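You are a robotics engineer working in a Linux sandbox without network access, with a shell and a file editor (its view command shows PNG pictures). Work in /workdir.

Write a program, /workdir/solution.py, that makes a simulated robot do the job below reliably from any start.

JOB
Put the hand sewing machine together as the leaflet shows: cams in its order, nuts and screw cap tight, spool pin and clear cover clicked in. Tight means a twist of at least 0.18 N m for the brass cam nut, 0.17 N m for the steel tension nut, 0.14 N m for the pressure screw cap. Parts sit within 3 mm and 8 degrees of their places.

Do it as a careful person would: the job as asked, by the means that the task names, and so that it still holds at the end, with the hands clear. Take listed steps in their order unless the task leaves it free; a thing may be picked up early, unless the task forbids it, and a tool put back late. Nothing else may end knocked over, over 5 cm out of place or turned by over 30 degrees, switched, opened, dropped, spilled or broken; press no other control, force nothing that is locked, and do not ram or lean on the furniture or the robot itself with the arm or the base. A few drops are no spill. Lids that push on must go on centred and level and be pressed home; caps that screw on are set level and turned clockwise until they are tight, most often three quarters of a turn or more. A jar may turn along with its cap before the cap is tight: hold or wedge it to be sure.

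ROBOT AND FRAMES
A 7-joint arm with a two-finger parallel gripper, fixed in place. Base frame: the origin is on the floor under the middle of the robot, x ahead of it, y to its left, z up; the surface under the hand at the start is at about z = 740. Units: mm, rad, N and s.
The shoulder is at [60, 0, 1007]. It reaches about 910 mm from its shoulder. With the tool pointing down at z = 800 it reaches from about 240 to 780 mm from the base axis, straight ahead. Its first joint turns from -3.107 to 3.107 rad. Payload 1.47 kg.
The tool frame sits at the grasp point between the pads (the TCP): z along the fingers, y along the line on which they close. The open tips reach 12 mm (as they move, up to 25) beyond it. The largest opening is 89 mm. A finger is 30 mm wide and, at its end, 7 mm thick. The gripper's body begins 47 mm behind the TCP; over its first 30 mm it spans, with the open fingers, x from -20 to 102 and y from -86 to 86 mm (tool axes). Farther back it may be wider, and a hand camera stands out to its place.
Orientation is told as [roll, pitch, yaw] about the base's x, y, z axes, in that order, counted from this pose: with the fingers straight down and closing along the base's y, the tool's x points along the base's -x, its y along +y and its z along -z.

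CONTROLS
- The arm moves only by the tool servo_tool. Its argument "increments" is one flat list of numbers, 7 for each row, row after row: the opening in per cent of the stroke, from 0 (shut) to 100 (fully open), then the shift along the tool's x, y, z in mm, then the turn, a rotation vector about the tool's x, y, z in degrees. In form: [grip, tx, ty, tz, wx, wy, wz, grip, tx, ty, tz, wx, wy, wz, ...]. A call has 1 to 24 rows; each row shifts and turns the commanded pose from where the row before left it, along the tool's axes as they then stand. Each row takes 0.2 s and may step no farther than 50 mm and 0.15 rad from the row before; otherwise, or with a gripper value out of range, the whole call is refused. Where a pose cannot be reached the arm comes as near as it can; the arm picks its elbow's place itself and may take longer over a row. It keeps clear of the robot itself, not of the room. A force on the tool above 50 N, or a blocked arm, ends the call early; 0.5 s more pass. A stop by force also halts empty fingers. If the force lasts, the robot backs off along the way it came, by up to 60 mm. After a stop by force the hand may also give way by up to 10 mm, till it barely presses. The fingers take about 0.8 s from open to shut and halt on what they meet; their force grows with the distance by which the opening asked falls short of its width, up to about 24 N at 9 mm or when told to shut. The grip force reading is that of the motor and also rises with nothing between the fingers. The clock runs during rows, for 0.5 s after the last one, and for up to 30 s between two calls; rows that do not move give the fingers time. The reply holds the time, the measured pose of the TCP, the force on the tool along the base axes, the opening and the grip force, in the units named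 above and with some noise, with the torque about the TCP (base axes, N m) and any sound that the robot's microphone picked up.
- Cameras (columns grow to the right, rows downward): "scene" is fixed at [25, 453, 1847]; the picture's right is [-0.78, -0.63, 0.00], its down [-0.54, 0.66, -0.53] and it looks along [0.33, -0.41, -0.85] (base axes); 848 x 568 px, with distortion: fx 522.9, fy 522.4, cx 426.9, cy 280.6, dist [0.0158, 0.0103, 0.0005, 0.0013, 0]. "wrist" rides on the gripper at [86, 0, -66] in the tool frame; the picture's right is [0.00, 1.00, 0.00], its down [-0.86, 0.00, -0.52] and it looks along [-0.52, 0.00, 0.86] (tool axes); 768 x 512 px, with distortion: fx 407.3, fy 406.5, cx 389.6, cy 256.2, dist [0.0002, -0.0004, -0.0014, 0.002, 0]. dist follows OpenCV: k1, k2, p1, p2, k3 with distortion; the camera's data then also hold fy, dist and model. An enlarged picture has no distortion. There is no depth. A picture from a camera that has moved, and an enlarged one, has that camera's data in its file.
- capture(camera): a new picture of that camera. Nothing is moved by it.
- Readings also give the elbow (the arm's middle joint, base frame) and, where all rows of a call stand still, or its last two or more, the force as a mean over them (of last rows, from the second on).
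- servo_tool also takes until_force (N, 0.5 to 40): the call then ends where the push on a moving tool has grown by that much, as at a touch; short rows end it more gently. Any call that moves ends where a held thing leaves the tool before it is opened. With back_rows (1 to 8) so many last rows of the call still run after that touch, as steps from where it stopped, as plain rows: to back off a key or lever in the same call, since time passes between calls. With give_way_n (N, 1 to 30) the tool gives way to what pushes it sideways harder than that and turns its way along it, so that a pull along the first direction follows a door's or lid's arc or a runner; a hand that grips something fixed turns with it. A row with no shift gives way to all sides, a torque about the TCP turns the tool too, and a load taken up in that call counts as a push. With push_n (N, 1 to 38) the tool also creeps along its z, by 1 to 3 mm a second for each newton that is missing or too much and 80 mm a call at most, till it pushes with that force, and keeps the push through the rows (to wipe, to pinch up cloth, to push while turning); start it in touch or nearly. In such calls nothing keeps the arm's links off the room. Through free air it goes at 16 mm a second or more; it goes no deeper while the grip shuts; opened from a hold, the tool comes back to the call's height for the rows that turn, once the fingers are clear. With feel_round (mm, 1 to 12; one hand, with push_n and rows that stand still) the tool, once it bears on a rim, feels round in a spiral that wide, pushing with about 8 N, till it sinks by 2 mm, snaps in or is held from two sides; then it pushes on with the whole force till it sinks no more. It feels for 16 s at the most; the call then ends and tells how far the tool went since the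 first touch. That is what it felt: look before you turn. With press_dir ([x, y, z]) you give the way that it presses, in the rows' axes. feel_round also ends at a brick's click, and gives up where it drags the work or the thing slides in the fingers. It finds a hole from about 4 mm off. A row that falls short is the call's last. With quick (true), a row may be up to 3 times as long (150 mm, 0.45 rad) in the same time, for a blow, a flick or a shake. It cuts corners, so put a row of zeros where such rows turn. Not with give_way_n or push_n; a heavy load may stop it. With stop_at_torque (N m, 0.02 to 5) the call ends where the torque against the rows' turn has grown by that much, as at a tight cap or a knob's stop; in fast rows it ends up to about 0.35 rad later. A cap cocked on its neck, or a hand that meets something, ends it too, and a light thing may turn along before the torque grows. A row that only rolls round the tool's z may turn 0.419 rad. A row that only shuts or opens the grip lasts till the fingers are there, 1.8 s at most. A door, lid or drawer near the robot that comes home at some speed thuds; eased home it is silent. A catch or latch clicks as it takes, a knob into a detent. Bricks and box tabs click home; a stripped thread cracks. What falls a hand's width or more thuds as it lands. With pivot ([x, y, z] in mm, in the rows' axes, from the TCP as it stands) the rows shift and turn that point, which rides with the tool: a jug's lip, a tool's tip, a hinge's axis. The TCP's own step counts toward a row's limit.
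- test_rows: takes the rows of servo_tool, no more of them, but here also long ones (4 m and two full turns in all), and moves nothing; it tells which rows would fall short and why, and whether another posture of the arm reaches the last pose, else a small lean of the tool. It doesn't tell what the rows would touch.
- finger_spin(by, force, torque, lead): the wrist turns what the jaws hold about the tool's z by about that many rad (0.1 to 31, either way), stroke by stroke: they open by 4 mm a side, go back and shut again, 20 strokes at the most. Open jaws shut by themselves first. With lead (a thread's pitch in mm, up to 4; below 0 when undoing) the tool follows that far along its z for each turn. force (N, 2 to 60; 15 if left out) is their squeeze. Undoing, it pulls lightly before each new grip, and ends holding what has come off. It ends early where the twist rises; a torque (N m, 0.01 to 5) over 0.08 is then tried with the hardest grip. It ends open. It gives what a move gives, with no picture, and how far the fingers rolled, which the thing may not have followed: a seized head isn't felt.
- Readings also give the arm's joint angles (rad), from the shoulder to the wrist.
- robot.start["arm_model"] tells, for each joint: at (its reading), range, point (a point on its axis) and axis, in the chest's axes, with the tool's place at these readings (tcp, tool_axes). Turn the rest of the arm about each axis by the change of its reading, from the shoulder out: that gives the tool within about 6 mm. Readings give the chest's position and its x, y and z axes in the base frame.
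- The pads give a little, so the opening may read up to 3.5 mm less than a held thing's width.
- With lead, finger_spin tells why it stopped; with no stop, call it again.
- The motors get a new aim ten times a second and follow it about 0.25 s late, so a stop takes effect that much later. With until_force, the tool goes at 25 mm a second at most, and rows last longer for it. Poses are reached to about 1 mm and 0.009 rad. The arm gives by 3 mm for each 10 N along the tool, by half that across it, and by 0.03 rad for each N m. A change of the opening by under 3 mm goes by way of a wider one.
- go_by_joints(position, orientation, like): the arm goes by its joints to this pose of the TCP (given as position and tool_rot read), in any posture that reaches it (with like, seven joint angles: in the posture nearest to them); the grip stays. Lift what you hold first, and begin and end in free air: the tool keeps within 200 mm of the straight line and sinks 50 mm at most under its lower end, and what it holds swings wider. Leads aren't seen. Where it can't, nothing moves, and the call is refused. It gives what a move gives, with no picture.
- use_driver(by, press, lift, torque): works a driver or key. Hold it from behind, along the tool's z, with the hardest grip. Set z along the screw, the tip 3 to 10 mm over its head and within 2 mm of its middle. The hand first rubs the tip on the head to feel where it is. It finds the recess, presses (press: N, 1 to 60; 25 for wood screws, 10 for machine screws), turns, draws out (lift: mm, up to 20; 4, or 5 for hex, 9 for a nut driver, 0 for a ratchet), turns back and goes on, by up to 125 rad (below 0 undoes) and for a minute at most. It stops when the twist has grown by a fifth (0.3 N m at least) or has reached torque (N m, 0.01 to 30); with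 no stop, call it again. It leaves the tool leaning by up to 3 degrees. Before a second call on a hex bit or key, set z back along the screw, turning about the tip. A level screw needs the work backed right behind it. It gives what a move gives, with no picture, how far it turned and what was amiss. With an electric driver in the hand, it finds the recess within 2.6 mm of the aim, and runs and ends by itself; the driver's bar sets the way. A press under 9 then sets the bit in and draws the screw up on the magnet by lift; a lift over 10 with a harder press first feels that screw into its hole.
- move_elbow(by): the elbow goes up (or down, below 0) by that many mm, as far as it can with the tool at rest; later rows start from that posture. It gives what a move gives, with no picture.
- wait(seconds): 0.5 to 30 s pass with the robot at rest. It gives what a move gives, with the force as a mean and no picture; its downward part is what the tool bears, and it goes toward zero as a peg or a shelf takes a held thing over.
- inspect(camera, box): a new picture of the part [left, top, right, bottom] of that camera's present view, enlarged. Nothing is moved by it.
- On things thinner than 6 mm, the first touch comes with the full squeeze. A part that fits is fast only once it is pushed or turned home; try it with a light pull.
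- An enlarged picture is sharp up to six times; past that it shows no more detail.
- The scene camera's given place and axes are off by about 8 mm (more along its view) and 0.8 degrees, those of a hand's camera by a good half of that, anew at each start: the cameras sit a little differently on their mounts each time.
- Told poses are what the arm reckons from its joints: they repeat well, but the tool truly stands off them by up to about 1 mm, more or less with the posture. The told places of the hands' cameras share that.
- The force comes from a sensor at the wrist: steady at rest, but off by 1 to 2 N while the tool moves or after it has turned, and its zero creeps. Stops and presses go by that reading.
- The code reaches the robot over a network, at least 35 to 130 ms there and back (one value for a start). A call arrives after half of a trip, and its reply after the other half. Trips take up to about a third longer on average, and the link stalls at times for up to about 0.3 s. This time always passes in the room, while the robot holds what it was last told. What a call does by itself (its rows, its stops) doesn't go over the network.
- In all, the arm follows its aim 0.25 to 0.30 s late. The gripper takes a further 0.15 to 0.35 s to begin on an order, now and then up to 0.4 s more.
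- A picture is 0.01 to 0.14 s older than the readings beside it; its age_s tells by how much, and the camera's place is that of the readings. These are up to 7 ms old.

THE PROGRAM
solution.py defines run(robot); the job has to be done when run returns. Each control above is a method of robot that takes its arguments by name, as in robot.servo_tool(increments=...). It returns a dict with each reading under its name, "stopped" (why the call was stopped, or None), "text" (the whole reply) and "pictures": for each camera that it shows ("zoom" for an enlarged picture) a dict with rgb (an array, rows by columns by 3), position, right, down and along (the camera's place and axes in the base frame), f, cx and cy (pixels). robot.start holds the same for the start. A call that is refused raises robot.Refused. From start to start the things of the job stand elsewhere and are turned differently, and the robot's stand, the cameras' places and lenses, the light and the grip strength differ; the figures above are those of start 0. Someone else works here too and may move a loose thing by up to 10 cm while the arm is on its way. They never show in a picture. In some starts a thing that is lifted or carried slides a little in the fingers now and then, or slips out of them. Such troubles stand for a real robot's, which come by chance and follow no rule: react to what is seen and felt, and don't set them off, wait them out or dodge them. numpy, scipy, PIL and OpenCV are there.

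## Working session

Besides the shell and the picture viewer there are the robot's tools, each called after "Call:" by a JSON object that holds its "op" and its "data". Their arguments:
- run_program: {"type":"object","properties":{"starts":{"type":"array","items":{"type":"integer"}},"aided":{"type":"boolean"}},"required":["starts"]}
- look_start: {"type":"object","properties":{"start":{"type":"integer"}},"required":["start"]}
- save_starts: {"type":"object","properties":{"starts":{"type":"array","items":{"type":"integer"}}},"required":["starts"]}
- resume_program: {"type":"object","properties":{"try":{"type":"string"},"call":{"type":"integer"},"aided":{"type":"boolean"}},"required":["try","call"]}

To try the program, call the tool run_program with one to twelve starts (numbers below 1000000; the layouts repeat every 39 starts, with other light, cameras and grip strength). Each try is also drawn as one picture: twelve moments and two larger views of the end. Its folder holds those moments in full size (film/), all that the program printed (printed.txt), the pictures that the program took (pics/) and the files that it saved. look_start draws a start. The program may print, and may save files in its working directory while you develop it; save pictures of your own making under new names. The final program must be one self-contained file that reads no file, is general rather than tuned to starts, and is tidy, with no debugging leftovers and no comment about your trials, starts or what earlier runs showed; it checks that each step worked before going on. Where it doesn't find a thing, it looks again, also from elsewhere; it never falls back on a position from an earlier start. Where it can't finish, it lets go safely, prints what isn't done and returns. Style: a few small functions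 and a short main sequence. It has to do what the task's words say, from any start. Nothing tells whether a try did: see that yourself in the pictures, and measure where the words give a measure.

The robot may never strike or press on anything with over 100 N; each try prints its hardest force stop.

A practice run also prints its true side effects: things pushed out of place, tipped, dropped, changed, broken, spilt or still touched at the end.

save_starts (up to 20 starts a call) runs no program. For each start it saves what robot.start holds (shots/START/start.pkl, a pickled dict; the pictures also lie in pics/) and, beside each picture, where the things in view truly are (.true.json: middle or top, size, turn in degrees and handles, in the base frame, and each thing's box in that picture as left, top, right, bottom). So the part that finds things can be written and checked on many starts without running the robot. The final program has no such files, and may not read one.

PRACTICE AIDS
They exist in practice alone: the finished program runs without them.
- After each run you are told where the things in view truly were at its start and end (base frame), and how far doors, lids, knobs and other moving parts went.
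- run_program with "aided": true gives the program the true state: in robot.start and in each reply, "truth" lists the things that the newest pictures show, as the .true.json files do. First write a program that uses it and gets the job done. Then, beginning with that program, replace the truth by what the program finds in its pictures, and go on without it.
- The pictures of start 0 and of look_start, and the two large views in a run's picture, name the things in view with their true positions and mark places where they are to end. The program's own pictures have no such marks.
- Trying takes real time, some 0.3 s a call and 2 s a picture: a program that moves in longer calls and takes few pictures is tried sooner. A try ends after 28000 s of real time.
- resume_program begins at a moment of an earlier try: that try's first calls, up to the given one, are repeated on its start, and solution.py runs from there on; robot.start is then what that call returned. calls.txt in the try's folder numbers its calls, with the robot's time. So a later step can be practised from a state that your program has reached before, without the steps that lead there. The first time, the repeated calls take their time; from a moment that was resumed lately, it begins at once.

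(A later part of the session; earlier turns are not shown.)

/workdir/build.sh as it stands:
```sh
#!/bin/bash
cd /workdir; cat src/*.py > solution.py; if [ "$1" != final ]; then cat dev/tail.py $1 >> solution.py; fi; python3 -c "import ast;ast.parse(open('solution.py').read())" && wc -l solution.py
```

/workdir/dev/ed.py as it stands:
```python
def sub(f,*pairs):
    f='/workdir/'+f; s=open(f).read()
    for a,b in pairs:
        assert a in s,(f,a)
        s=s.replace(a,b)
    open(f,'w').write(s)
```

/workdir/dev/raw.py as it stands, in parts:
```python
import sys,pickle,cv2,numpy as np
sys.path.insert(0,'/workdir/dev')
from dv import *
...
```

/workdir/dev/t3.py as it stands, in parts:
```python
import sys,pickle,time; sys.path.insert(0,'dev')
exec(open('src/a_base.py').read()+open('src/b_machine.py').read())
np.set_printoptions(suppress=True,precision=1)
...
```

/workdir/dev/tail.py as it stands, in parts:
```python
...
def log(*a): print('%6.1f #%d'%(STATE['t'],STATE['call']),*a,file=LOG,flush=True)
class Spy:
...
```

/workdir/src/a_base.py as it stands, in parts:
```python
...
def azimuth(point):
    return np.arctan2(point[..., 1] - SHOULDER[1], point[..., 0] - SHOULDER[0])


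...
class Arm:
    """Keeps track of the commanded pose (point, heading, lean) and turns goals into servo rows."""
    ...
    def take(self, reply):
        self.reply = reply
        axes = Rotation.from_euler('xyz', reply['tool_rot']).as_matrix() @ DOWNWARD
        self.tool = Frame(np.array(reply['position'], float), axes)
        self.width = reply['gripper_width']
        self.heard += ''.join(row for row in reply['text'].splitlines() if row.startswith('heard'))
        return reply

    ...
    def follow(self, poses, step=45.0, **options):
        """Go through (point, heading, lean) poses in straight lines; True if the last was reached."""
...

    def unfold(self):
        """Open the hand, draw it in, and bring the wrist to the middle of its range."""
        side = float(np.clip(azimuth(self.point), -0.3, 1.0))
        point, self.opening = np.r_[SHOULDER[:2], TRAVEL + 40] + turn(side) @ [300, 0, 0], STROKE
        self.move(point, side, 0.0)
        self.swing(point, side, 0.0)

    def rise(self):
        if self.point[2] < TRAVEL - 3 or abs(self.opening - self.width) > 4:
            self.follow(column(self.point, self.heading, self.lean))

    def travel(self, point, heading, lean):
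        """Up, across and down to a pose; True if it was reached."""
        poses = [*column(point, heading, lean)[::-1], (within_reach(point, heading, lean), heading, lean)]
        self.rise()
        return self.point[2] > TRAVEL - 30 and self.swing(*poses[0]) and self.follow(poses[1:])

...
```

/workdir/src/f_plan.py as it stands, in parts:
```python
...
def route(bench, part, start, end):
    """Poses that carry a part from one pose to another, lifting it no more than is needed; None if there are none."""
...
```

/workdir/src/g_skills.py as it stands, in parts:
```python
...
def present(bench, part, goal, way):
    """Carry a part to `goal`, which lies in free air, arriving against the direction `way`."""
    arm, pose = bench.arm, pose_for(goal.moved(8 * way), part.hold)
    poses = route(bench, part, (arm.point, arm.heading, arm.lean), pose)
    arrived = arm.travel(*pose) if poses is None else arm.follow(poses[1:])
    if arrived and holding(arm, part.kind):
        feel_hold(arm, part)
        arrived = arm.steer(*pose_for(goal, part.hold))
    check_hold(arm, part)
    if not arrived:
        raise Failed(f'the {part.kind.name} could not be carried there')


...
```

```bash
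cd /workdir; grep -n -A32 "STEP brass" runs/036_start33/log.txt | cut -c1-250 | head -60; echo; for k in "spool pin" "spool felt" "thread spool" "clear cover" "tension disc" "bobbin case" "steel" "cover plate" "crank" "screw cap" "spring cup" "bobbin d" "brass"; do echo -n "$k: "; grep -h "LOC.* examine $k" runs/03[456]_*/log.txt | sed 's/.*sup \([0-9.]*\).*/\1/' | sort -n | tr '\n' ' '; echo; done
```

```text
281: 381.0 #247 === STEP brass cam nut real 587
282- 381.0 #247 PLAN brass cam nut [523.3  82.1   0. ] zaxis 1.0 h -0.05 lean -0.00 -> h 0.05 lean -0.00 foot [ 0.  0. 28.] cpu 0.7
283- 382.9 #248    . servo 1  [ 435.3  -87.  1119.7] F [-0.6  0.1 -0.2] Tz 0.0 w 47.6 0.0 j [-0.  -0.3 -0.2  1.9 -0.1  1.5  0.3] | 
284- 384.2 #249    . servo 1  [ 435.3  -87.  1119.8] F [-0.2  0.  -0.1] Tz -0.01 w 34.8 0.0 j [-0.  -0.3 -0.2  1.9 -0.1  1.5  0.3] | 
285- 387.0 #250    . go_by 0  [ 467.8 -437.  1120.5] F [-0.4  0.3  0. ] Tz 0.01 w 34.8 0.1 j [-0.8  0.6 -0.   0.8  0.   1.8  0. ] | 
286- 390.0 #251    . servo 8  [ 516.5 -491.   853.5] F [-0.4  0.1 -0.1] Tz 0.0 w 34.8 0.0 j [-0.8  0.8 -0.   1.2  0.   1.2  0. ] | 
287- 390.0 #252 LOC 44 sight brass cam nut d [-0.1  0.4  0. ] rot [-0.  0.  0.] sup 0.82 truth-fit [ 0.3 -0.6  0.7] tilt 0 cpu 0.1
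288- 394.1 #253    . servo 4 {'until_force': 8} [ 516.2 -489.5  790.1] F [ 0.4 -0.1  0.1] Tz 0.01 w 34.8 0.0 j [-0.8  0.9 -0.   1.2  0.   1.   0. ] | 
289- 395.9 #254    . servo 6 {'until_force': 5} [ 516.2 -489.9  768. ] F [ 0.3  0.  -0.5] Tz 0.0 w 34.8 0.2 j [-0.8  0.9 -0.   1.2  0.   1.   0. ] | 
290- 397.1 #255    . servo 1  [ 516.3 -489.9  768.1] F [ 0.   0.  -0.3] Tz 0.0 w 27.6 27.9 j [-0.8  0.9 -0.   1.2  0.   1.   0. ] | 
291- 397.1 #255 ROUTE top 337 len 628 cpu 0.9
292- 400.4 #256    . servo 21  [ 471.7 -350.9  883. ] F [ 1.  -0.5  1.7] Tz -0.01 w 0.0 23.2 j [-0.8  0.3  0.1  1.9 -0.   0.9 -0.1] | heard: thud / stopped in row 10: the held thing left the tool
293- 400.4 #256 FAILED the brass cam nut is not in the fingers
294- 401.8 #257    . servo 1  [ 471.4 -352.4  882.2] F [-0.1  0.   0.1] Tz -0.02 w 32.8 0.0 j [-0.8  0.3  0.1  1.9 -0.   0.9 -0.1] | 
295- 403.0 #258    . servo 3  [ 471.6 -352.3  906.1] F [ 0.1  0.1 -0.1] Tz -0.01 w 32.8 0.0 j [-0.8  0.3  0.1  1.9 -0.   1.  -0.1] | 
296- 404.8 #259    . servo 6  [ 471.6 -351.6 1118.6] F [-0.3 -0.1  0.1] Tz 0.0 w 32.8 0.1 j [-0.7  0.2  0.   1.3 -0.   1.6 -0.1] | 
297- 406.6 #260    . servo 1  [ 471.6 -351.7 1118.6] F [ 0.1 -0.3 -0.1] Tz -0.01 w 88.8 0.0 j [-0.7  0.3  0.   1.3 -0.   1.6 -0.1] | 
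298- 408.4 #261    . go_by 0  [ 371.5 -160.2 1144.2] F [ 0.  -0.2 -0.1] Tz -0.01 w 88.8 0.1 j [-0.5 -0.6 -0.   2.2  0.   1.3 -0.1] | 
299- 409.4 #262    . wait 0 {'seconds': 0.5} [ 371.8 -160.6 1144.6] F [ 0.1  0.  -0.1] Tz -0.03 w 88.8 0.1 j [-0.5 -0.6 -0.   2.1  0.   1.4 -0.1] | 
300- 409.4 #263 LOC 45 look_on_post brass cam nut d [  0.6   0.1 -10.8] rot [-0.  0. -0.] sup 0.12 truth-fit [ 390.2   78.2 -253.5] tilt 0 cpu 0.1
301- 411.3 #264    . go_by 0  [ 496.2 -255.4 1124. ] F [ 0.4  0.1 -0.1] Tz -0.05 w 88.8 0.1 j [-0.6 -0.4  0.1  2.2 -0.1  0.6  0.3] | 
302- 412.4 #265    . wait 0 {'seconds': 0.5} [ 496.1 -255.4 1124.5] F [0.5 0.2 0.2] Tz -0.07 w 88.8 0.1 j [-0.6 -0.4  0.1  2.2 -0.1  0.6  0.2] | 
303- 412.4 #266 LOC 46 examine brass cam nut d [-4.1 10.  -0. ] rot [-0. -0.  0.] sup 0.78 truth-fit [0.4 1.4 0.7] tilt 0 cpu 0.1
304- 412.4 #266 PLAN brass cam nut [512.9  77.9   0. ] zaxis 1.0 h -0.06 lean -0.00 -> h 0.05 lean -0.00 foot [ 0.  0. 28.] cpu 0.6
305- 414.8 #267    . servo 1  [ 496.2 -255.4 1124.5] F [0.4 0.  0.2] Tz -0.05 w 34.5 0.1 j [-0.6 -0.4  0.1  2.2 -0.1  0.6  0.2] | 
306- 417.2 #268    . go_by 0  [ 471.1 -435.7 1118.9] F [ 0.2  0.3 -0.5] Tz -0.01 w 34.5 0.1 j [-0.8  0.6 -0.   0.8  0.   1.8  0. ] | 
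307- 419.4 #269    . servo 8  [ 513.  -479.7  853.5] F [0.  0.1 0.3] Tz 0.0 w 34.5 0.1 j [-0.8  0.8  0.   1.2 -0.   1.1  0.1] | 
308- 419.4 #270 LOC 47 sight brass cam nut d [0.  1.3 0. ] rot [-0. -0.  0.] sup 0.79 truth-fit [0.4 0.1 0.7] tilt 0 cpu 0.1
309- 422.6 #271    . servo 4 {'until_force': 8} [ 512.5 -478.4  789.7] F [-0.2  0.2  0.1] Tz 0.01 w 34.5 0.1 j [-0.8  0.8 -0.   1.3  0.   1.   0.1] | 
310- 424.4 #272    . servo 6 {'until_force': 5} [ 512.4 -478.3  767.7] F [ 0.  -0.1 -0.6] Tz -0.01 w 34.5 0.0 j [-0.8  0.9 -0.   1.3  0.   0.9  0.1] | 
311- 425.8 #273    . servo 1  [ 512.3 -478.3  767.7] F [ 0.1 -0.4 -0.2] Tz 0.01 w 27.6 28.3 j [-0.8  0.9 -0.   1.3  0.   0.9  0.1] | 
312- 425.8 #273 ROUTE top 337 len 613 cpu 0.9
313- 428.7 #274    . servo 21  [ 497.2 -416.5  881.5] F [-1.3 -1.  -0.7] Tz 0.0 w 0.0 21.1 j [-0.8  0.5  0.   1.6 -0.   1.   0. ] | stopped in row 7: the held thing left the tool

spool pin: 0.00 0.00 0.00 0.00 0.00 0.00 0.00 0.00 0.00 0.00 0.00 0.00 0.00 0.00 0.01 0.01 0.02 0.02 0.03 0.04 0.04 0.04 0.04 0.04 0.04 0.05 0.05 0.05 0.06 0.06 0.06 0.06 0.06 0.06 0.06 0.06 0.06 0.07 0.07 0.07 0.08 0.08 0.08 0.08 0.08 0.08 0.09 0.10 0.10 0.11 0.11 0.11 0.12 0.12 0.12 0.12 0.12 0.12 0.12 0.13 0.13 0.14 0.14 0.14 0.14 0.15 0.15 0.15 0.17 0.17 0.18 0.18 0.18 0.19 0.20 0.20 0.20 0.20 0.20 0.20 0.20 0.20 0.21 0.21 0.21 0.21 0.21 0.21 0.22 0.22 0.23 0.23 0.23 0.24 0.24 0.24 0.26 0.26 0.26 0.26 0.27 0.28 0.28 0.28 0.29 0.29 0.29 0.29 0.29 0.29 0.30 0.31 0.31 0.33 0.33 0.34 0.34 0.34 0.34 0.34 0.35 0.35 0.35 0.35 0.35 0.36 0.36 0.36 0.37 0.37 0.38 0.39 0.39 0.50 0.53 0.62 0.68 0.68 0.68 0.69 0.70 0.70 0.71 0.71 0.72 0.72 0.74 0.75 0.76 0.76 0.76 0.81 0.88 0.90 0.90 0.91 0.92 0.93 0.93 
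spool felt: 0.88 0.88 0.89 0.90 0.90 0.90 0.90 0.91 0.91 0.91 0.92 0.92 0.92 0.92 0.93 0.93 0.93 0.93 0.94 0.95 0.95 0.95 0.95 0.95 
thread spool: 0.87 0.88 0.88 0.91 0.91 0.92 0.92 0.92 0.92 0.93 0.93 0.93 0.93 0.93 0.94 0.94 0.94 0.94 0.95 0.95 0.95 0.95 0.96 0.97 
clear cover: 0.06 0.07 0.07 0.07 0.08 0.08 0.09 0.10 0.10 0.10 0.10 0.10 0.10 0.10 0.10 0.11 0.11 0.11 0.11 0.12 0.12 0.12 0.13 0.14 0.14 0.14 0.14 0.15 0.15 0.15 0.15 0.15 0.17 0.17 0.17 0.60 0.61 0.61 0.62 0.63 0.64 0.66 0.66 0.66 0.67 0.67 0.68 0.68 0.69 0.71 0.71 0.73 0.73 0.75 0.78 0.79 0.79 0.80 0.83 
tension disc: 0.83 0.84 0.85 0.85 0.85 0.85 0.85 0.85 0.85 0.85 0.85 0.85 0.86 0.86 0.86 0.86 0.86 0.86 0.86 0.86 0.86 0.87 0.87 0.87 0.87 0.87 0.87 0.87 0.87 0.87 0.87 0.87 0.87 0.87 0.88 0.88 0.88 0.88 0.88 0.89 0.89 0.89 0.89 0.89 0.89 0.89 0.90 0.90 
bobbin case: 0.00 0.06 0.76 0.81 0.81 0.85 0.87 0.87 0.87 0.88 0.89 0.89 0.89 0.90 0.90 0.90 0.91 0.91 0.91 0.91 0.92 0.92 0.92 0.93 0.93 0.93 0.93 
steel: 0.69 0.70 0.73 0.75 0.75 0.76 0.77 0.77 0.77 0.78 0.78 0.78 0.78 0.78 0.78 0.79 0.79 0.80 0.80 0.80 0.80 0.80 0.81 0.81 
cover plate: 0.00 0.22 0.71 0.74 0.77 0.78 0.78 0.79 0.80 0.81 0.82 0.83 0.83 0.84 0.85 0.85 0.86 0.86 0.87 0.87 0.87 0.88 0.90 0.90 0.91 0.91 0.92 
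crank: 0.67 0.70 0.70 0.71 0.72 0.72 0.72 0.72 0.73 0.74 0.74 0.75 0.75 0.75 0.76 0.76 0.76 0.77 0.78 0.78 0.78 0.81 0.83 0.85 
screw cap: 0.07 0.72 0.73 0.74 0.74 0.74 0.74 0.75 0.75 0.76 0.77 0.77 0.77 0.79 0.79 0.79 0.79 0.80 0.81 0.81 0.81 0.82 0.82 0.83 0.84 
spring cup: 0.00 0.79 0.84 0.86 0.86 0.86 0.86 0.86 0.87 0.87 0.87 0.87 0.88 0.88 0.89 0.89 0.92 0.93 0.93 0.93 0.94 0.94 0.95 0.95 0.99 
bobbin d: 0.00 0.00 0.73 0.77 0.77 0.79 0.79 0.79 0.80 0.80 0.83 0.84 0.86 0.87 0.87 0.87 0.90 0.90 0.92 0.92 0.92 0.92 0.92 0.92 0.93 0.93 0.93 0.93 0.94 0.94 0.95 0.96 0.96 
brass: 0.00 0.00 0.00 0.73 0.73 0.75 0.76 0.77 0.78 0.78 0.78 0.78 0.78 0.79 0.79 0.79 0.80 0.80 0.81 0.81 0.81 0.81 0.82 0.82 0.84 0.84 0.84 0.85 0.85 0.85 0.86 0.87 0.87 0.91 
```

```bash
cd /workdir; sed -n 313,420p runs/036_start33/log.txt | grep -v "wait 0\|go_by" | cut -c1-260 | head -50; for w in sight feel_hold look_on_post; do echo -n "$w: "; grep -h "LOC [0-9]* $w " runs/03[456]_*/log.txt | sed 's/.*sup \([0-9.]*\).*/\1/' | sort -n | awk '$1<0.6' | tr '\n' ' '; echo; done; grep -h SCRUT runs/03[456]_*/log.txt | sed 's/.*SCRUT [0-9]* //' | cut -c1-130 | awk '{print}' | grep -v "sup 0.[012]" | head -40
```

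```text
 428.7 #274    . servo 21  [ 497.2 -416.5  881.5] F [-1.3 -1.  -0.7] Tz 0.0 w 0.0 21.1 j [-0.8  0.5  0.   1.6 -0.   1.   0. ] | stopped in row 7: the held thing left the tool
 428.7 #274 FAILED the brass cam nut is not in the fingers
 429.9 #275    . servo 1  [ 499.9 -416.7  882.9] F [-0.1 -0.3 -0.1] Tz -0.01 w 32.8 0.0 j [-0.8  0.5  0.   1.6  0.   1.   0. ] | 
 431.1 #276    . servo 3  [ 499.9 -416.3  907.3] F [-0.1 -0.5 -0.3] Tz -0.02 w 32.8 0.1 j [-0.8  0.5  0.   1.5  0.   1.1  0. ] | 
 431.1 #276      astray [2.7 0.2 1.8] deg 0.5
 432.9 #277    . servo 6  [ 494.7 -412.3 1119.9] F [-0.3 -0.2 -0.4] Tz 0.01 w 32.8 0.1 j [-0.7  0.5 -0.   0.9  0.   1.7 -0. ] | 
 434.8 #278    . servo 1  [ 495.5 -411.9 1119.7] F [-0.1 -0.3  0. ] Tz 0.0 w 88.8 0.0 j [-0.7  0.5 -0.   0.9  0.   1.7 -0. ] | 
 438.1 #281 LOC 48 look_on_post brass cam nut d [  0.7  -0.2 -10.9] rot [0. 0. 0.] sup 0.15 truth-fit [ 368.2  134.4 -254.4] tilt 180 cpu 0.1
 440.9 #284 LOC 49 examine brass cam nut d [0. 0. 0.] rot [0. 0. 0.] sup 0.00 truth-fit [56.4 22.1 -0.3] tilt 180 cpu 0.1
 475.0 #318 CHANGES [[490.0, 131.0, 0.0], [-266.0, 47.0, 9.0], [220.0, -49.0, 0.0], [-348.0, -88.0, 9.0], [-47.0, -229.0, 0.0]]
 485.0 #327 SCRUT 50 brass cam nut [6 9 8] [489.5 133.3   6.5] slope 180 sup 0.95 [([489.0, 134.0, 6.0], 180)] cpu 3.4
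 485.0 #327 PLAN brass cam nut [489.5 133.3  13. ] zaxis -1.0 None cpu 0.0
 485.0 #327 PLAN brass cam nut [489.5 133.3  13. ] zaxis -1.0 h -2.41 lean -0.00 -> h -2.24 lean -0.00 foot [-0.   0.  13.6] cpu 1.2
 485.0 #327 PLAN brass cam nut [-298.   31.    9.] zaxis 1.0 h 0.00 lean -0.00 -> h 0.05 lean -0.00 foot [ 0.  0. 28.] cpu 0.2
 485.0 #327 PLAN brass cam nut [ 32. 171.   0.] zaxis 1.0 h 0.00 lean -0.00 -> h 0.05 lean -0.00 foot [ 0.  0. 28.] cpu 0.2
 485.0 #327 PLAN brass cam nut [ 532. -149.    0.] zaxis 1.0 h 0.00 lean -0.00 -> h 0.05 lean -0.00 foot [ 0.  0. 28.] cpu 0.2
 485.0 #327 PLAN brass cam nut [-328. -119.    9.] zaxis 1.0 h 0.00 lean -0.00 -> h 0.05 lean -0.00 foot [ 0.  0. 28.] cpu 0.2
 485.0 #327 PLAN brass cam nut [-293.    35.1   22.6] zaxis 0.0 h -1.60 lean -0.59 -> h 0.05 lean 0.98 foot [10.2  0.  26.1] cpu 1.6
 485.0 #327 PLAN brass cam nut [489.5 133.3  13. ] zaxis -1.0 h -1.88 lean 0.79 -> h 1.61 lean -0.79 foot [ 5.7  0.  16.7] cpu 1.4
 494.9 #328    . servo 1  [ 356.2 -346.5 1142.6] F [ 0.2 -0.5 -0.3] Tz 0.0 w 34.5 0.1 j [-0.8 -0.4 -0.   2.1 -0.   1.1  0. ] | 
 502.3 #332    . servo 7  [ 561.2 -460.5  853.3] F [ 0.4 -0.7 -0.9] Tz 0.2 w 34.5 0.0 j [-1.2  0.9  0.4  1.3  0.6  1.   1.3] | 
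 502.3 #333 LOC 51 sight brass cam nut d [ 1.2 -0.2  0. ] rot [-0. -0. -0.] sup 0.64 truth-fit [-0.3  0.3 -0.3] tilt 180 cpu 0.1
 505.6 #334    . servo 4 {'until_force': 8} [ 562.5 -459.9  793. ] F [-0.2  0.2  0.2] Tz -0.05 w 34.5 0.2 j [-1.2  1.   0.4  1.3  0.6  0.9  1.2] | 
 507.6 #335    . servo 7 {'until_force': 5} [ 562.5 -459.8  768.2] F [ 0.  -0.5  0.8] Tz 0.04 w 34.5 0.1 j [-1.2  1.   0.4  1.3  0.6  0.9  1.2] | 
 509.0 #336    . servo 1  [ 562.4 -459.7  768.5] F [ 0.1 -0.3  0.8] Tz 0.04 w 27.6 27.7 j [-1.2  1.   0.4  1.3  0.6  0.9  1.2] | 
 509.0 #336 ROUTE top 131 len 951 cpu 1.9
 516.5 #337    . servo 24  [ 578.  -133.7  855.8] F [-0.3  0.   0.3] Tz -0.15 w 27.6 28.0 j [-0.7  0.5  0.5  1.7 -0.2  1.1  0.7] | 
 521.9 #338    . servo 24  [540.3 254.5 856.1] F [ 0.  -0.3  0.2] Tz -0.09 w 27.6 27.8 j [-0.8  0.9  1.3  2.1 -0.5  0.6 -1. ] | 
 523.8 #339    . servo 10  [495.6 298.8 833.5] F [-0.1 -0.1 -0.3] Tz -0.04 w 27.6 27.6 j [-0.7  1.2  1.3  1.9 -0.5  0.9 -1.4] | the forearm leant on something, up to 24 N / stopped in row 7: the arm was blocked (forearm on something outside)
 523.8 #339 FAILED the brass cam nut could not be carried there
 523.8 #339 ROUTE top 235 len 947 cpu 1.8
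 531.0 #340    . servo 24  [531.8 -31.2 959.3] F [-0.1 -0.2 -0.1] Tz -0.15 w 27.6 28.2 j [-1.8  0.2  1.8  2.1 -0.3  1.  -0. ] | the forearm leant on something, up to 9 N
 537.2 #341    . servo 24  [ 562.6 -407.5  862.4] F [-0.4 -0.3 -0.1] Tz -0.05 w 27.6 27.9 j [-1.3  0.9  0.7  1.2  0.1  1.2  1.4] | 
 540.2 #342    . servo 8  [ 562.2 -460.1  795.4] F [-0.1  0.  -0.4] Tz 0.0 w 27.6 28.2 j [-1.4  1.   0.7  1.4  0.3  0.8  1.4] | 
 540.2 #343 LOC 52 feel_hold brass cam nut d [ 0.3  0.  -0.2] rot [-0.  -5.6 -0. ] sup 0.77 truth-fit [-1.3 -0.2 -0.1] tilt 180 cpu 0.1
 542.0 #344    . servo 1  [ 560.9 -460.   786.2] F [-0.2 -0.5 -0.6] Tz 0.04 w 27.6 27.9 j [-1.4  1.1  0.7  1.3  0.3  0.9  1.3] | 
 542.8 #345    . servo 1  [ 561.9 -460.   786.1] F [ 0.  -0.1 -0.7] Tz 0.02 w 27.6 27.4 j [-1.4  1.1  0.7  1.3  0.3  0.9  1.3] | 
 544.5 #346    . servo 6 {'until_force': 3} [ 562.2 -460.1  772.2] F [0.5 0.1 0.1] Tz 0.0 w 27.6 28.2 j [-1.4  1.1  0.7  1.3  0.3  0.8  1.3] | stopped in row 6: touch
 545.7 #347    . servo 1  [ 562.2 -460.3  772.3] F [0.1 0.  0.4] Tz 0.0 w 33.5 0.0 j [-1.4  1.1  0.7  1.3  0.3  0.8  1.3] | 
 546.7 #348    . servo 2  [ 561.8 -460.1  795.7] F [ 0.  -0.2  0.5] Tz 0.01 w 33.5 0.2 j [-1.5  1.1  0.7  1.4  0.3  0.9  1.4] | 
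 547.8 #349    . servo 1  [ 561.8 -460.1  795.8] F [0.  0.  0.2] Tz 0.0 w 39.6 0.1 j [-1.5  1.1  0.7  1.4  0.3  0.9  1.4] | 
 548.8 #350    . servo 2  [ 561.9 -459.8  820. ] F [0.4 0.2 0.3] Tz -0.01 w 39.6 0.0 j [-1.5  1.1  0.7  1.4  0.3  0.9  1.4] | 
 551.0 #351    . servo 8  [ 562.  -460.2 1119.4] F [ 0.  -0.4  0.1] Tz 0.05 w 39.6 0.1 j [-1.4  0.8  0.8  0.9  0.3  1.4  1.8] | 
 552.8 #352    . servo 1  [ 562.1 -460.  1119.6] F [ 0.3 -0.2  0.3] Tz 0.03 w 88.8 0.0 j [-1.4  0.8  0.8  0.9  0.3  1.4  1.8] | 
 559.7 #358 LOC 53 look_on_post brass cam nut d [  0.7  -0.1 -11.3] rot [ 0.  0. -0.] sup 0.16 truth-fit [ 367.1  136.4 -254. ] tilt 180 cpu 0.1
 562.6 #361 LOC 54 examine brass cam nut d [ 1.2  0.8 -0. ] rot [ 0. -0.  0.] sup 0.86 truth-fit [ 0.6  0.5 -0.3] tilt 180 cpu 0.1
 562.6 #361 PLAN brass cam nut [488.9 135.7  13. ] zaxis -1.0 None cpu 0.0
 562.6 #361 PLAN brass cam nut [488.9 135.7  13. ] zaxis -1.0 h -2.41 lean 0.00 -> h -2.41 lean 0.00 foot [-0.   0.  13.6] cpu 1.4
 562.6 #361 PLAN brass cam nut [-298.   31.    9.] zaxis 1.0 h 0.00 lean -0.00 -> h 0.05 lean -0.00 foot [ 0.  0. 28.] cpu 0.1
 562.6 #361 PLAN brass cam nut [ 32. 171.   0.] zaxis 1.0 h 0.00 lean -0.00 -> h 0.05 lean -0.00 foot [ 0.  0. 28.] cpu 0.2
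sight: 0.20 0.25 0.27 0.28 0.29 0.30 0.31 0.33 0.33 0.34 0.38 0.39 0.43 0.45 0.49 0.50 0.51 0.53 0.54 0.55 0.55 0.57 0.59 
feel_hold: 0.42 
look_on_post: 0.12 0.12 0.13 0.15 0.15 0.16 0.16 0.16 0.16 0.17 0.18 0.19 0.19 0.21 0.21 0.22 0.23 0.23 0.23 0.27 0.29 0.30 0.31 0.31 0.31 0.34 0.35 0.36 0.38 0.39 0.39 0.40 0.41 0.41 0.42 0.43 0.43 0.45 0.46 0.47 0.49 0.50 0.50 0.50 0.51 0.52 0.52 0.52 0.53 0.53 0.54 0.57 0.57 0.58 0.59 0.59 0.59 0.59 
brass cam nut [8 9 0] [415.6 -14.   15.5] slope 0 sup 0.79 [([416.0, -13.0, 15.0], 0)] cpu 2.3
bobbin case [2 3 7] [-199.1 -174.9   16.8] slope 90 sup 0.78 [([-200.0, -175.0, 18.0], 90)] cpu 3.3
yellow cam [3 5 6] [-276.7   99.7   13. ] slope 0 sup 0.96 [([-278.0, 100.0, 14.0], 0)] cpu 5.3
cover plate [3 6 1] [-32.7 240.1   9. ] slope 0 sup 0.76 [([-33.0, 241.0, 9.0], 0)] cpu 11.5
spring cup [6 2 5] [-87.5 304.5   8. ] slope 0 sup 0.93 [([-88.0, 304.0, 8.0], 0)] cpu 2.4
cover plate [3 5 0] [-227.6    6.9   18. ] slope 0 sup 0.83 [([-227.0, 8.0, 21.0], 6)] cpu 10.8
white cam [5 3 2] [-404.3  -30.5   11.8] slope 22 sup 0.87 [([-404.0, -30.0, 11.0], 22)] cpu 5.2
bobbin case [7 3 1] [ -90.9 -177.3    7.5] slope 0 sup 0.82 [([-90.0, -177.0, 7.0], 0)] cpu 3.5
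screw cap [2 0 7] [-115.1  -31.8   71.9] slope 0 sup 0.79 [] cpu 2.7
bobbin [0 7 4] [-107.3 -144.1   10.3] slope 90 sup 0.71 [([-107.0, -144.0, 10.0], 90)] cpu 1.6
bobbin [8 0 7] [  68.4 -171.2    5.4] slope 0 sup 0.88 [([68.0, -171.0, 6.0], 0)] cpu 1.7
brass cam nut [9 8 6] [570.1  52.2   6.5] slope 0 sup 0.79 [([569.0, 54.0, 7.0], 0)] cpu 3.1
blue cam [3 7 0] [-431.4  -52.4    4. ] slope 0 sup 0.94 [([-432.0, -53.0, 4.0], 0)] cpu 6.9
spool pin [1 0 8] [268.2 106.   36.3] slope 157 sup 0.60 [] cpu 12.8
spool pin [1 0 8] [271.2 108.   34.2] slope 128 sup 0.63 [] cpu 11.6
spool pin [8 1 0] [269.5 107.5  37.7] slope 158 sup 0.59 [] cpu 10.8
spool pin [1 0 8] [261.7 107.4  41.7] slope 35 sup 0.55 [] cpu 10.8
spool pin [8 0 1] [269.4 107.8  36.5] slope 22 sup 0.60 [] cpu 11.6
spool pin [1 0 8] [270.2 108.1  35.2] slope 130 sup 0.63 [] cpu 13.4
spool pin [3 7 0] [-202.6  -12.8    4. ] slope 90 sup 0.33 [] cpu 11.3
spool pin [1 0 8] [268.4 108.5  35.6] slope 154 sup 0.56 [] cpu 10.5
spool pin [1 0 8] [260.8 107.4  41.6] slope 36 sup 0.61 [] cpu 10.7
spool pin [1 0 8] [270.  107.6  36.5] slope 22 sup 0.62 [] cpu 10.2
spool pin [1 0 8] [270.3 108.3  34.7] slope 129 sup 0.63 [] cpu 10.4
spool pin [0 5 7] [-134.7  -13.3   37.4] slope 15 sup 0.34 [] cpu 11.7
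spool pin [0 1 8] [267.6 105.1  36.6] slope 22 sup 0.57 [] cpu 11.0
spool pin [1 0 8] [260.8 107.2  41.5] slope 36 sup 0.65 [] cpu 11.1
spool pin [1 8 0] [276.6 106.5  37.4] slope 135 sup 0.55 [] cpu 10.7
spool pin [1 0 8] [270.4 108.1  35.6] slope 131 sup 0.65 [] cpu 10.6
spool pin [1 0 8] [270.4 106.4  35.4] slope 155 sup 0.65 [] cpu 10.5
spool pin [1 0 8] [269.1 107.9  34.8] slope 129 sup 0.67 [] cpu 11.3
green cam [3 2 4] [-328.8 -189.1   16.6] slope 10 sup 0.89 [([-329.0, -189.0, 17.0], 11)] cpu 7.2
green cam [4 7 2] [  20.1 -167.1    4. ] slope 0 sup 0.97 [([20.0, -167.0, 4.0], 0)] cpu 7.3
spool pin [6 8 9] [204.7 105.7   4. ] slope 90 sup 0.67 [] cpu 10.5
spool pin [9 1 7] [ 421.1 -190.5   13. ] slope 90 sup 0.47 [] cpu 11.9
spool pin [0 4 1] [ 47.3  -3.1 252.5] slope 0 sup 0.35 [] cpu 11.0
spool pin [7 1 4] [ 295.1 -187.3   12.9] slope 90 sup 0.48 [] cpu 11.3
spool pin [6 7 4] [ 260.2 -129.9    4. ] slope 90 sup 0.36 [] cpu 11.4
spool pin [8 9 7] [ 432.8 -160.8   13. ] slope 90 sup 0.52 [] cpu 11.1
spool pin [1 8 9] [318.4 -14.8  46.1] slope 20 sup 0.39 [] cpu 10.4
```

```bash
cd /workdir; cp -r src old/src_036; cat > /tmp/edit1.py <<'EOF'
import sys; sys.path.insert(0,'/workdir/dev')
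from ed import sub
sub('src/a_base.py',('''    def unfold(self):''','''    def carry(self, poses):
        """Follow a long route. A hand that leans far makes the elbow stray to the side, so it is raised now and then."""
        stretch = 4 if np.abs(poses[:, 4]).max() > 0.45 else len(poses)
        for first in range(0, len(poses), stretch):
            if not self.follow(poses[first:first + stretch]):
                return False
            if stretch < len(poses) and abs(self.reply['joint angles'][2]) > 0.5:
                self.take(self.robot.move_elbow(by=150))
        return True

    def unfold(self):'''))
sub('src/g_skills.py',('arm.follow(poses[1:])','arm.carry(poses[1:])'))
EOF
python3 /tmp/edit1.py; cat > dev/elb.py <<'EOF'
def run(robot):
    arm=Arm(Spy(robot)); arm.unfold()
    a=np.array([562,-460,856.]); b=np.array([560,280,870.])
    h0=azimuth(a)-1.88; h1=azimuth(b)+1.61
    arm.opening=20
    arm.travel(a,h0,0.79)
    P=np.linspace(np.r_[a,h0,.79],np.r_[b,h1,-.79],24)
    _t=arm.take
    def t(r): log('elbow',r.get('elbow')); return _t(r)
    arm.take=t
    log('carry',arm.carry(P[1:]))
    log('back',arm.carry(P[::-1][1:]))
    arm.rise()
EOF
./build.sh dev/elb.py
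```

```text
1599 solution.py
```

Call:
{"op": "run_program", "data": {"starts": [33], "aided": true}}

```text
start 33: the program ran to its end; ended at 47 s after 24 calls; force stops 0; side effects: none; picture: runs/037_start33/film.png
truly, at the start (base frame, mm): bobbin case middle [273.0, 465.0, 747.0], turned 24.0 degrees; orange bobbin middle [595.0, 145.0, 746.0], turned -38.0 degrees; bobbin cover plate middle [469.0, 298.0, 758.0], turned -90.0 degrees; blue stitch cam middle [236.0, 229.0, 744.0], turned -70.0 degrees; yellow stitch cam middle [533.0, 382.0, 753.0], turned -90.0 degrees; red stitch cam middle [424.0, 460.0, 744.0], turned -114.0 degrees; white stitch cam middle [355.0, 474.0, 744.0], turned 102.0 degrees; green stitch cam middle [357.0, 385.0, 753.0], turned 94.0 degrees; tension disc middle [261.0, -295.0, 758.0], turned -88.0 degrees; tension disc middle [324.0, -293.0, 758.0], turned -88.0 degrees; spring cup middle [379.0, 324.0, 757.0], turned -67.0 degrees; red spool felt middle [388.0, -290.0, 758.0], turned -88.0 degrees; teal thread spool middle [484.0, -317.0, 777.0], turned -117.0 degrees; wooden crank handle middle [263.0, -379.0, 761.0], turned 93.0 degrees; brass cam nut middle [517.0, -490.0, 747.0], turned 143.0 degrees; clear cam cover middle [391.0, -374.0, 779.0], turned -88.0 degrees
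truly, at the end (base frame, mm): bobbin case middle [273.0, 465.0, 747.0], turned 24.0 degrees; orange bobbin middle [595.0, 145.0, 746.0], turned -38.0 degrees; bobbin cover plate middle [469.0, 298.0, 758.0], turned -90.0 degrees; blue stitch cam middle [236.0, 229.0, 744.0], turned -70.0 degrees; yellow stitch cam middle [533.0, 382.0, 753.0], turned -90.0 degrees; red stitch cam middle [424.0, 460.0, 744.0], turned -114.0 degrees; white stitch cam middle [355.0, 474.0, 744.0], turned 102.0 degrees; green stitch cam middle [357.0, 385.0, 753.0], turned 94.0 degrees; tension disc middle [324.0, -293.0, 758.0], turned -88.0 degrees; spring cup middle [379.0, 324.0, 757.0], turned -67.0 degrees; wooden crank handle middle [263.0, -379.0, 761.0], turned 93.0 degrees; steel tension nut middle [654.0, -137.0, 747.0], turned -6.0 degrees; pressure screw cap middle [409.0, 403.0, 761.0], turned 43.0 degrees; sewing machine leaflet middle [688.0, -410.0, 873.0], turned -90.0 degrees; shorts board middle [653.0, -410.0, 1506.0], turned -90.0 degrees; tension board middle [390.0, -332.0, 751.0], turned -88.0 degrees
```

```bash
cd /workdir; cut -c1-220 runs/037_start33/log.txt
```

```text
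   5.0 #1    . servo 22  [ 346.9  -88.5 1160.6] F [-0.6  0.3  0.5] Tz -0.16 w 88.8 0.1 j [ 0.  -0.6 -0.2  2.  -0.1  1.7  0.1] | 
   6.2 #2    . go_by 0  [ 346.5  -88.7 1159.8] F [-0.7 -0.2  0.6] Tz -0.16 w 88.8 0.0 j [-0.3 -0.5 -0.   2.  -0.   1.7  0. ] | 
   8.0 #3    . servo 1  [ 346.4  -88.6 1159.9] F [-0.6 -0.1  0.6] Tz -0.16 w 20.0 0.1 j [-0.3 -0.5 -0.   2.  -0.   1.7  0. ] | 
   9.5 #4    . go_by 0  [ 443.5 -184.3 1146.9] F [-1.2 -0.2  0. ] Tz -0.17 w 20.0 0.0 j [-0.4  0.1 -0.1  1.4  0.1  1.9  0.6] | 
  11.1 #5    . go_by 0  [ 510.8 -304.8 1132.9] F [-0.4  0.1  0.1] Tz -0.11 w 20.0 0.1 j [-1.   0.5  0.4  0.9  0.3  1.9  1.2] | 
  12.4 #6    . go_by 0  [ 557.8 -455.1 1119.6] F [-0.3  0.2 -0.3] Tz -0.05 w 20.0 0.1 j [-1.2  0.7  0.4  0.8  0.5  1.5  1.7] | 
  14.4 #7    . servo 7  [ 562.6 -460.4  856.3] F [-0.3 -0.2  0.1] Tz -0.01 w 20.0 0.0 j [-1.2  0.9  0.4  1.3  0.6  1.   1.3] | 
  16.6 #8    . servo 8  [ 561.4 -331.8  857.8] F [-0.6 -0.1 -0.2] Tz -0.12 w 20.0 0.0 j [-1.   0.8  0.4  1.3  0.2  1.3  1. ] | 
  16.6 #8 elbow [209.1, -193.0, 1178.0]
  18.8 #9    . servo 8  [ 561.3 -202.9  859.7] F [-0.5 -0.1  0.1] Tz -0.16 w 20.0 0.0 j [-0.8  0.6  0.5  1.6 -0.1  1.2  0.6] | 
  18.8 #9 elbow [209.1, -126.0, 1231.9]
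  21.0 #10    . servo 8  [561.1 -74.5 862.5] F [-0.6  0.3  0.5] Tz -0.15 w 20.0 0.0 j [-0.8  0.3  0.7  2.1 -0.3  0.8  0.2] | 
  21.0 #10 elbow [169.1, -67.2, 1276.2]
  21.9 #11    . move_ 0 {'by': 150} [561.  -74.4 862.4] F [-1.2  0.   0.4] Tz -0.15 w 20.0 0.1 j [-0.8  0.3  0.7  2.1 -0.3  0.8  0.2] | out of reach, approached as far as the arm can: row 1
  21.9 #11 elbow [169.1, -67.2, 1276.2]
  24.1 #12    . servo 8  [560.6  55.1 865.2] F [-0.6  0.   0.4] Tz -0.16 w 20.0 0.1 j [-1.   0.2  1.   2.3 -0.   0.5 -0.6] | 
  24.1 #12 elbow [149.0, -49.9, 1287.0]
  25.4 #13    . move_ 0 {'by': 150} [560.9  54.8 864.8] F [-0.9  0.3  0.3] Tz -0.18 w 20.0 0.1 j [-0.6  0.1  0.7  2.3  0.2  0.5 -0.8] | out of reach, approached as far as the arm can: row 1
  25.4 #13 elbow [148.0, -21.0, 1290.8]
  27.6 #14    . servo 8  [560.7 183.2 867.4] F [-0.8 -0.3  0.3] Tz -0.16 w 20.0 0.0 j [-0.7  0.4  0.9  2.1  0.4  0.7 -1.7] | 
  27.6 #14 elbow [201.1, -56.0, 1262.9]
  28.6 #15    . move_ 0 {'by': 150} [560.7 183.6 867.1] F [-0.5 -0.1  0. ] Tz -0.14 w 20.0 0.1 j [-0.5  0.4  0.7  2.1  0.5  0.7 -1.7] | out of reach, approached as far as the arm can: row 1
  28.6 #15 elbow [198.0, -36.9, 1268.1]
  30.4 #16    . servo 6  [560.5 280.1 868.8] F [-0.6  0.  -0.5] Tz -0.11 w 20.0 0.0 j [-0.3  0.8  0.8  1.6  0.3  1.1 -1.9] | 
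  30.4 #16 elbow [292.1, -40.1, 1189.0]
  31.5 #17    . move_ 0 {'by': 150} [560.3 280.1 869. ] F [-0.8  0.1  0. ] Tz -0.11 w 20.0 0.0 j [-0.1  0.7  0.5  1.6  0.5  1.2 -2.1] | out of reach, approached as far as the arm can: row 1
  31.5 #17 elbow [282.0, -3.8, 1204.8]
  31.5 #17 carry True
  33.7 #18    . servo 8  [560.  150.8 866.5] F [-0.8 -0.1 -0.1] Tz -0.17 w 20.0 0.1 j [-0.2  0.2  0.4  2.2  0.7  0.6 -1.7] | 
  33.7 #18 elbow [172.1, -3.0, 1283.2]
  35.9 #19    . servo 8  [560.8  22.2 864.2] F [-0.9  0.4  0.4] Tz -0.19 w 20.0 0.0 j [-0.1  0.1  0.1  2.3  0.2  0.5 -0.6] | 
  35.9 #19 elbow [147.9, -2.9, 1291.2]
  38.1 #20    . servo 8  [ 561.4 -106.1  862. ] F [-0.9  0.7  0.6] Tz -0.16 w 20.0 0.0 j [-0.1  0.3 -0.1  2.   0.   0.9  0.1] | 
  38.1 #20 elbow [190.9, -21.9, 1273.0]
  40.3 #21    . servo 8  [ 561.7 -234.5  859.5] F [-0.7  0.1  0.4] Tz -0.14 w 20.0 0.0 j [-0.4  0.6 -0.2  1.5  0.3  1.3  0.5] | 
  40.3 #21 elbow [249.0, -81.1, 1223.1]
  42.7 #22    . servo 8  [ 561.9 -363.9  857.7] F [-0.5  0.2 -0.1] Tz -0.1 w 20.0 0.0 j [-0.7  0.8 -0.2  1.2  0.7  1.4  0.9] | 
  42.7 #22 elbow [248.0, -164.1, 1170.0]
  44.5 #23    . servo 6  [ 561.8 -460.3  856.1] F [-0.5  0.1 -0.3] Tz -0.04 w 20.0 0.0 j [-0.8  0.8 -0.2  1.3  1.1  1.2  1.1] | 
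  44.5 #23 elbow [222.9, -192.0, 1165.0]
  44.5 #23 back True
  46.5 #24    . servo 7  [ 558.  -455.9 1119.2] F [-0.7 -0.2 -0.5] Tz -0.03 w 20.0 0.0 j [-0.9  0.7 -0.2  0.8  0.9  1.6  1.6] | 
  46.5 #24 elbow [193.9, -187.1, 1195.1]
```

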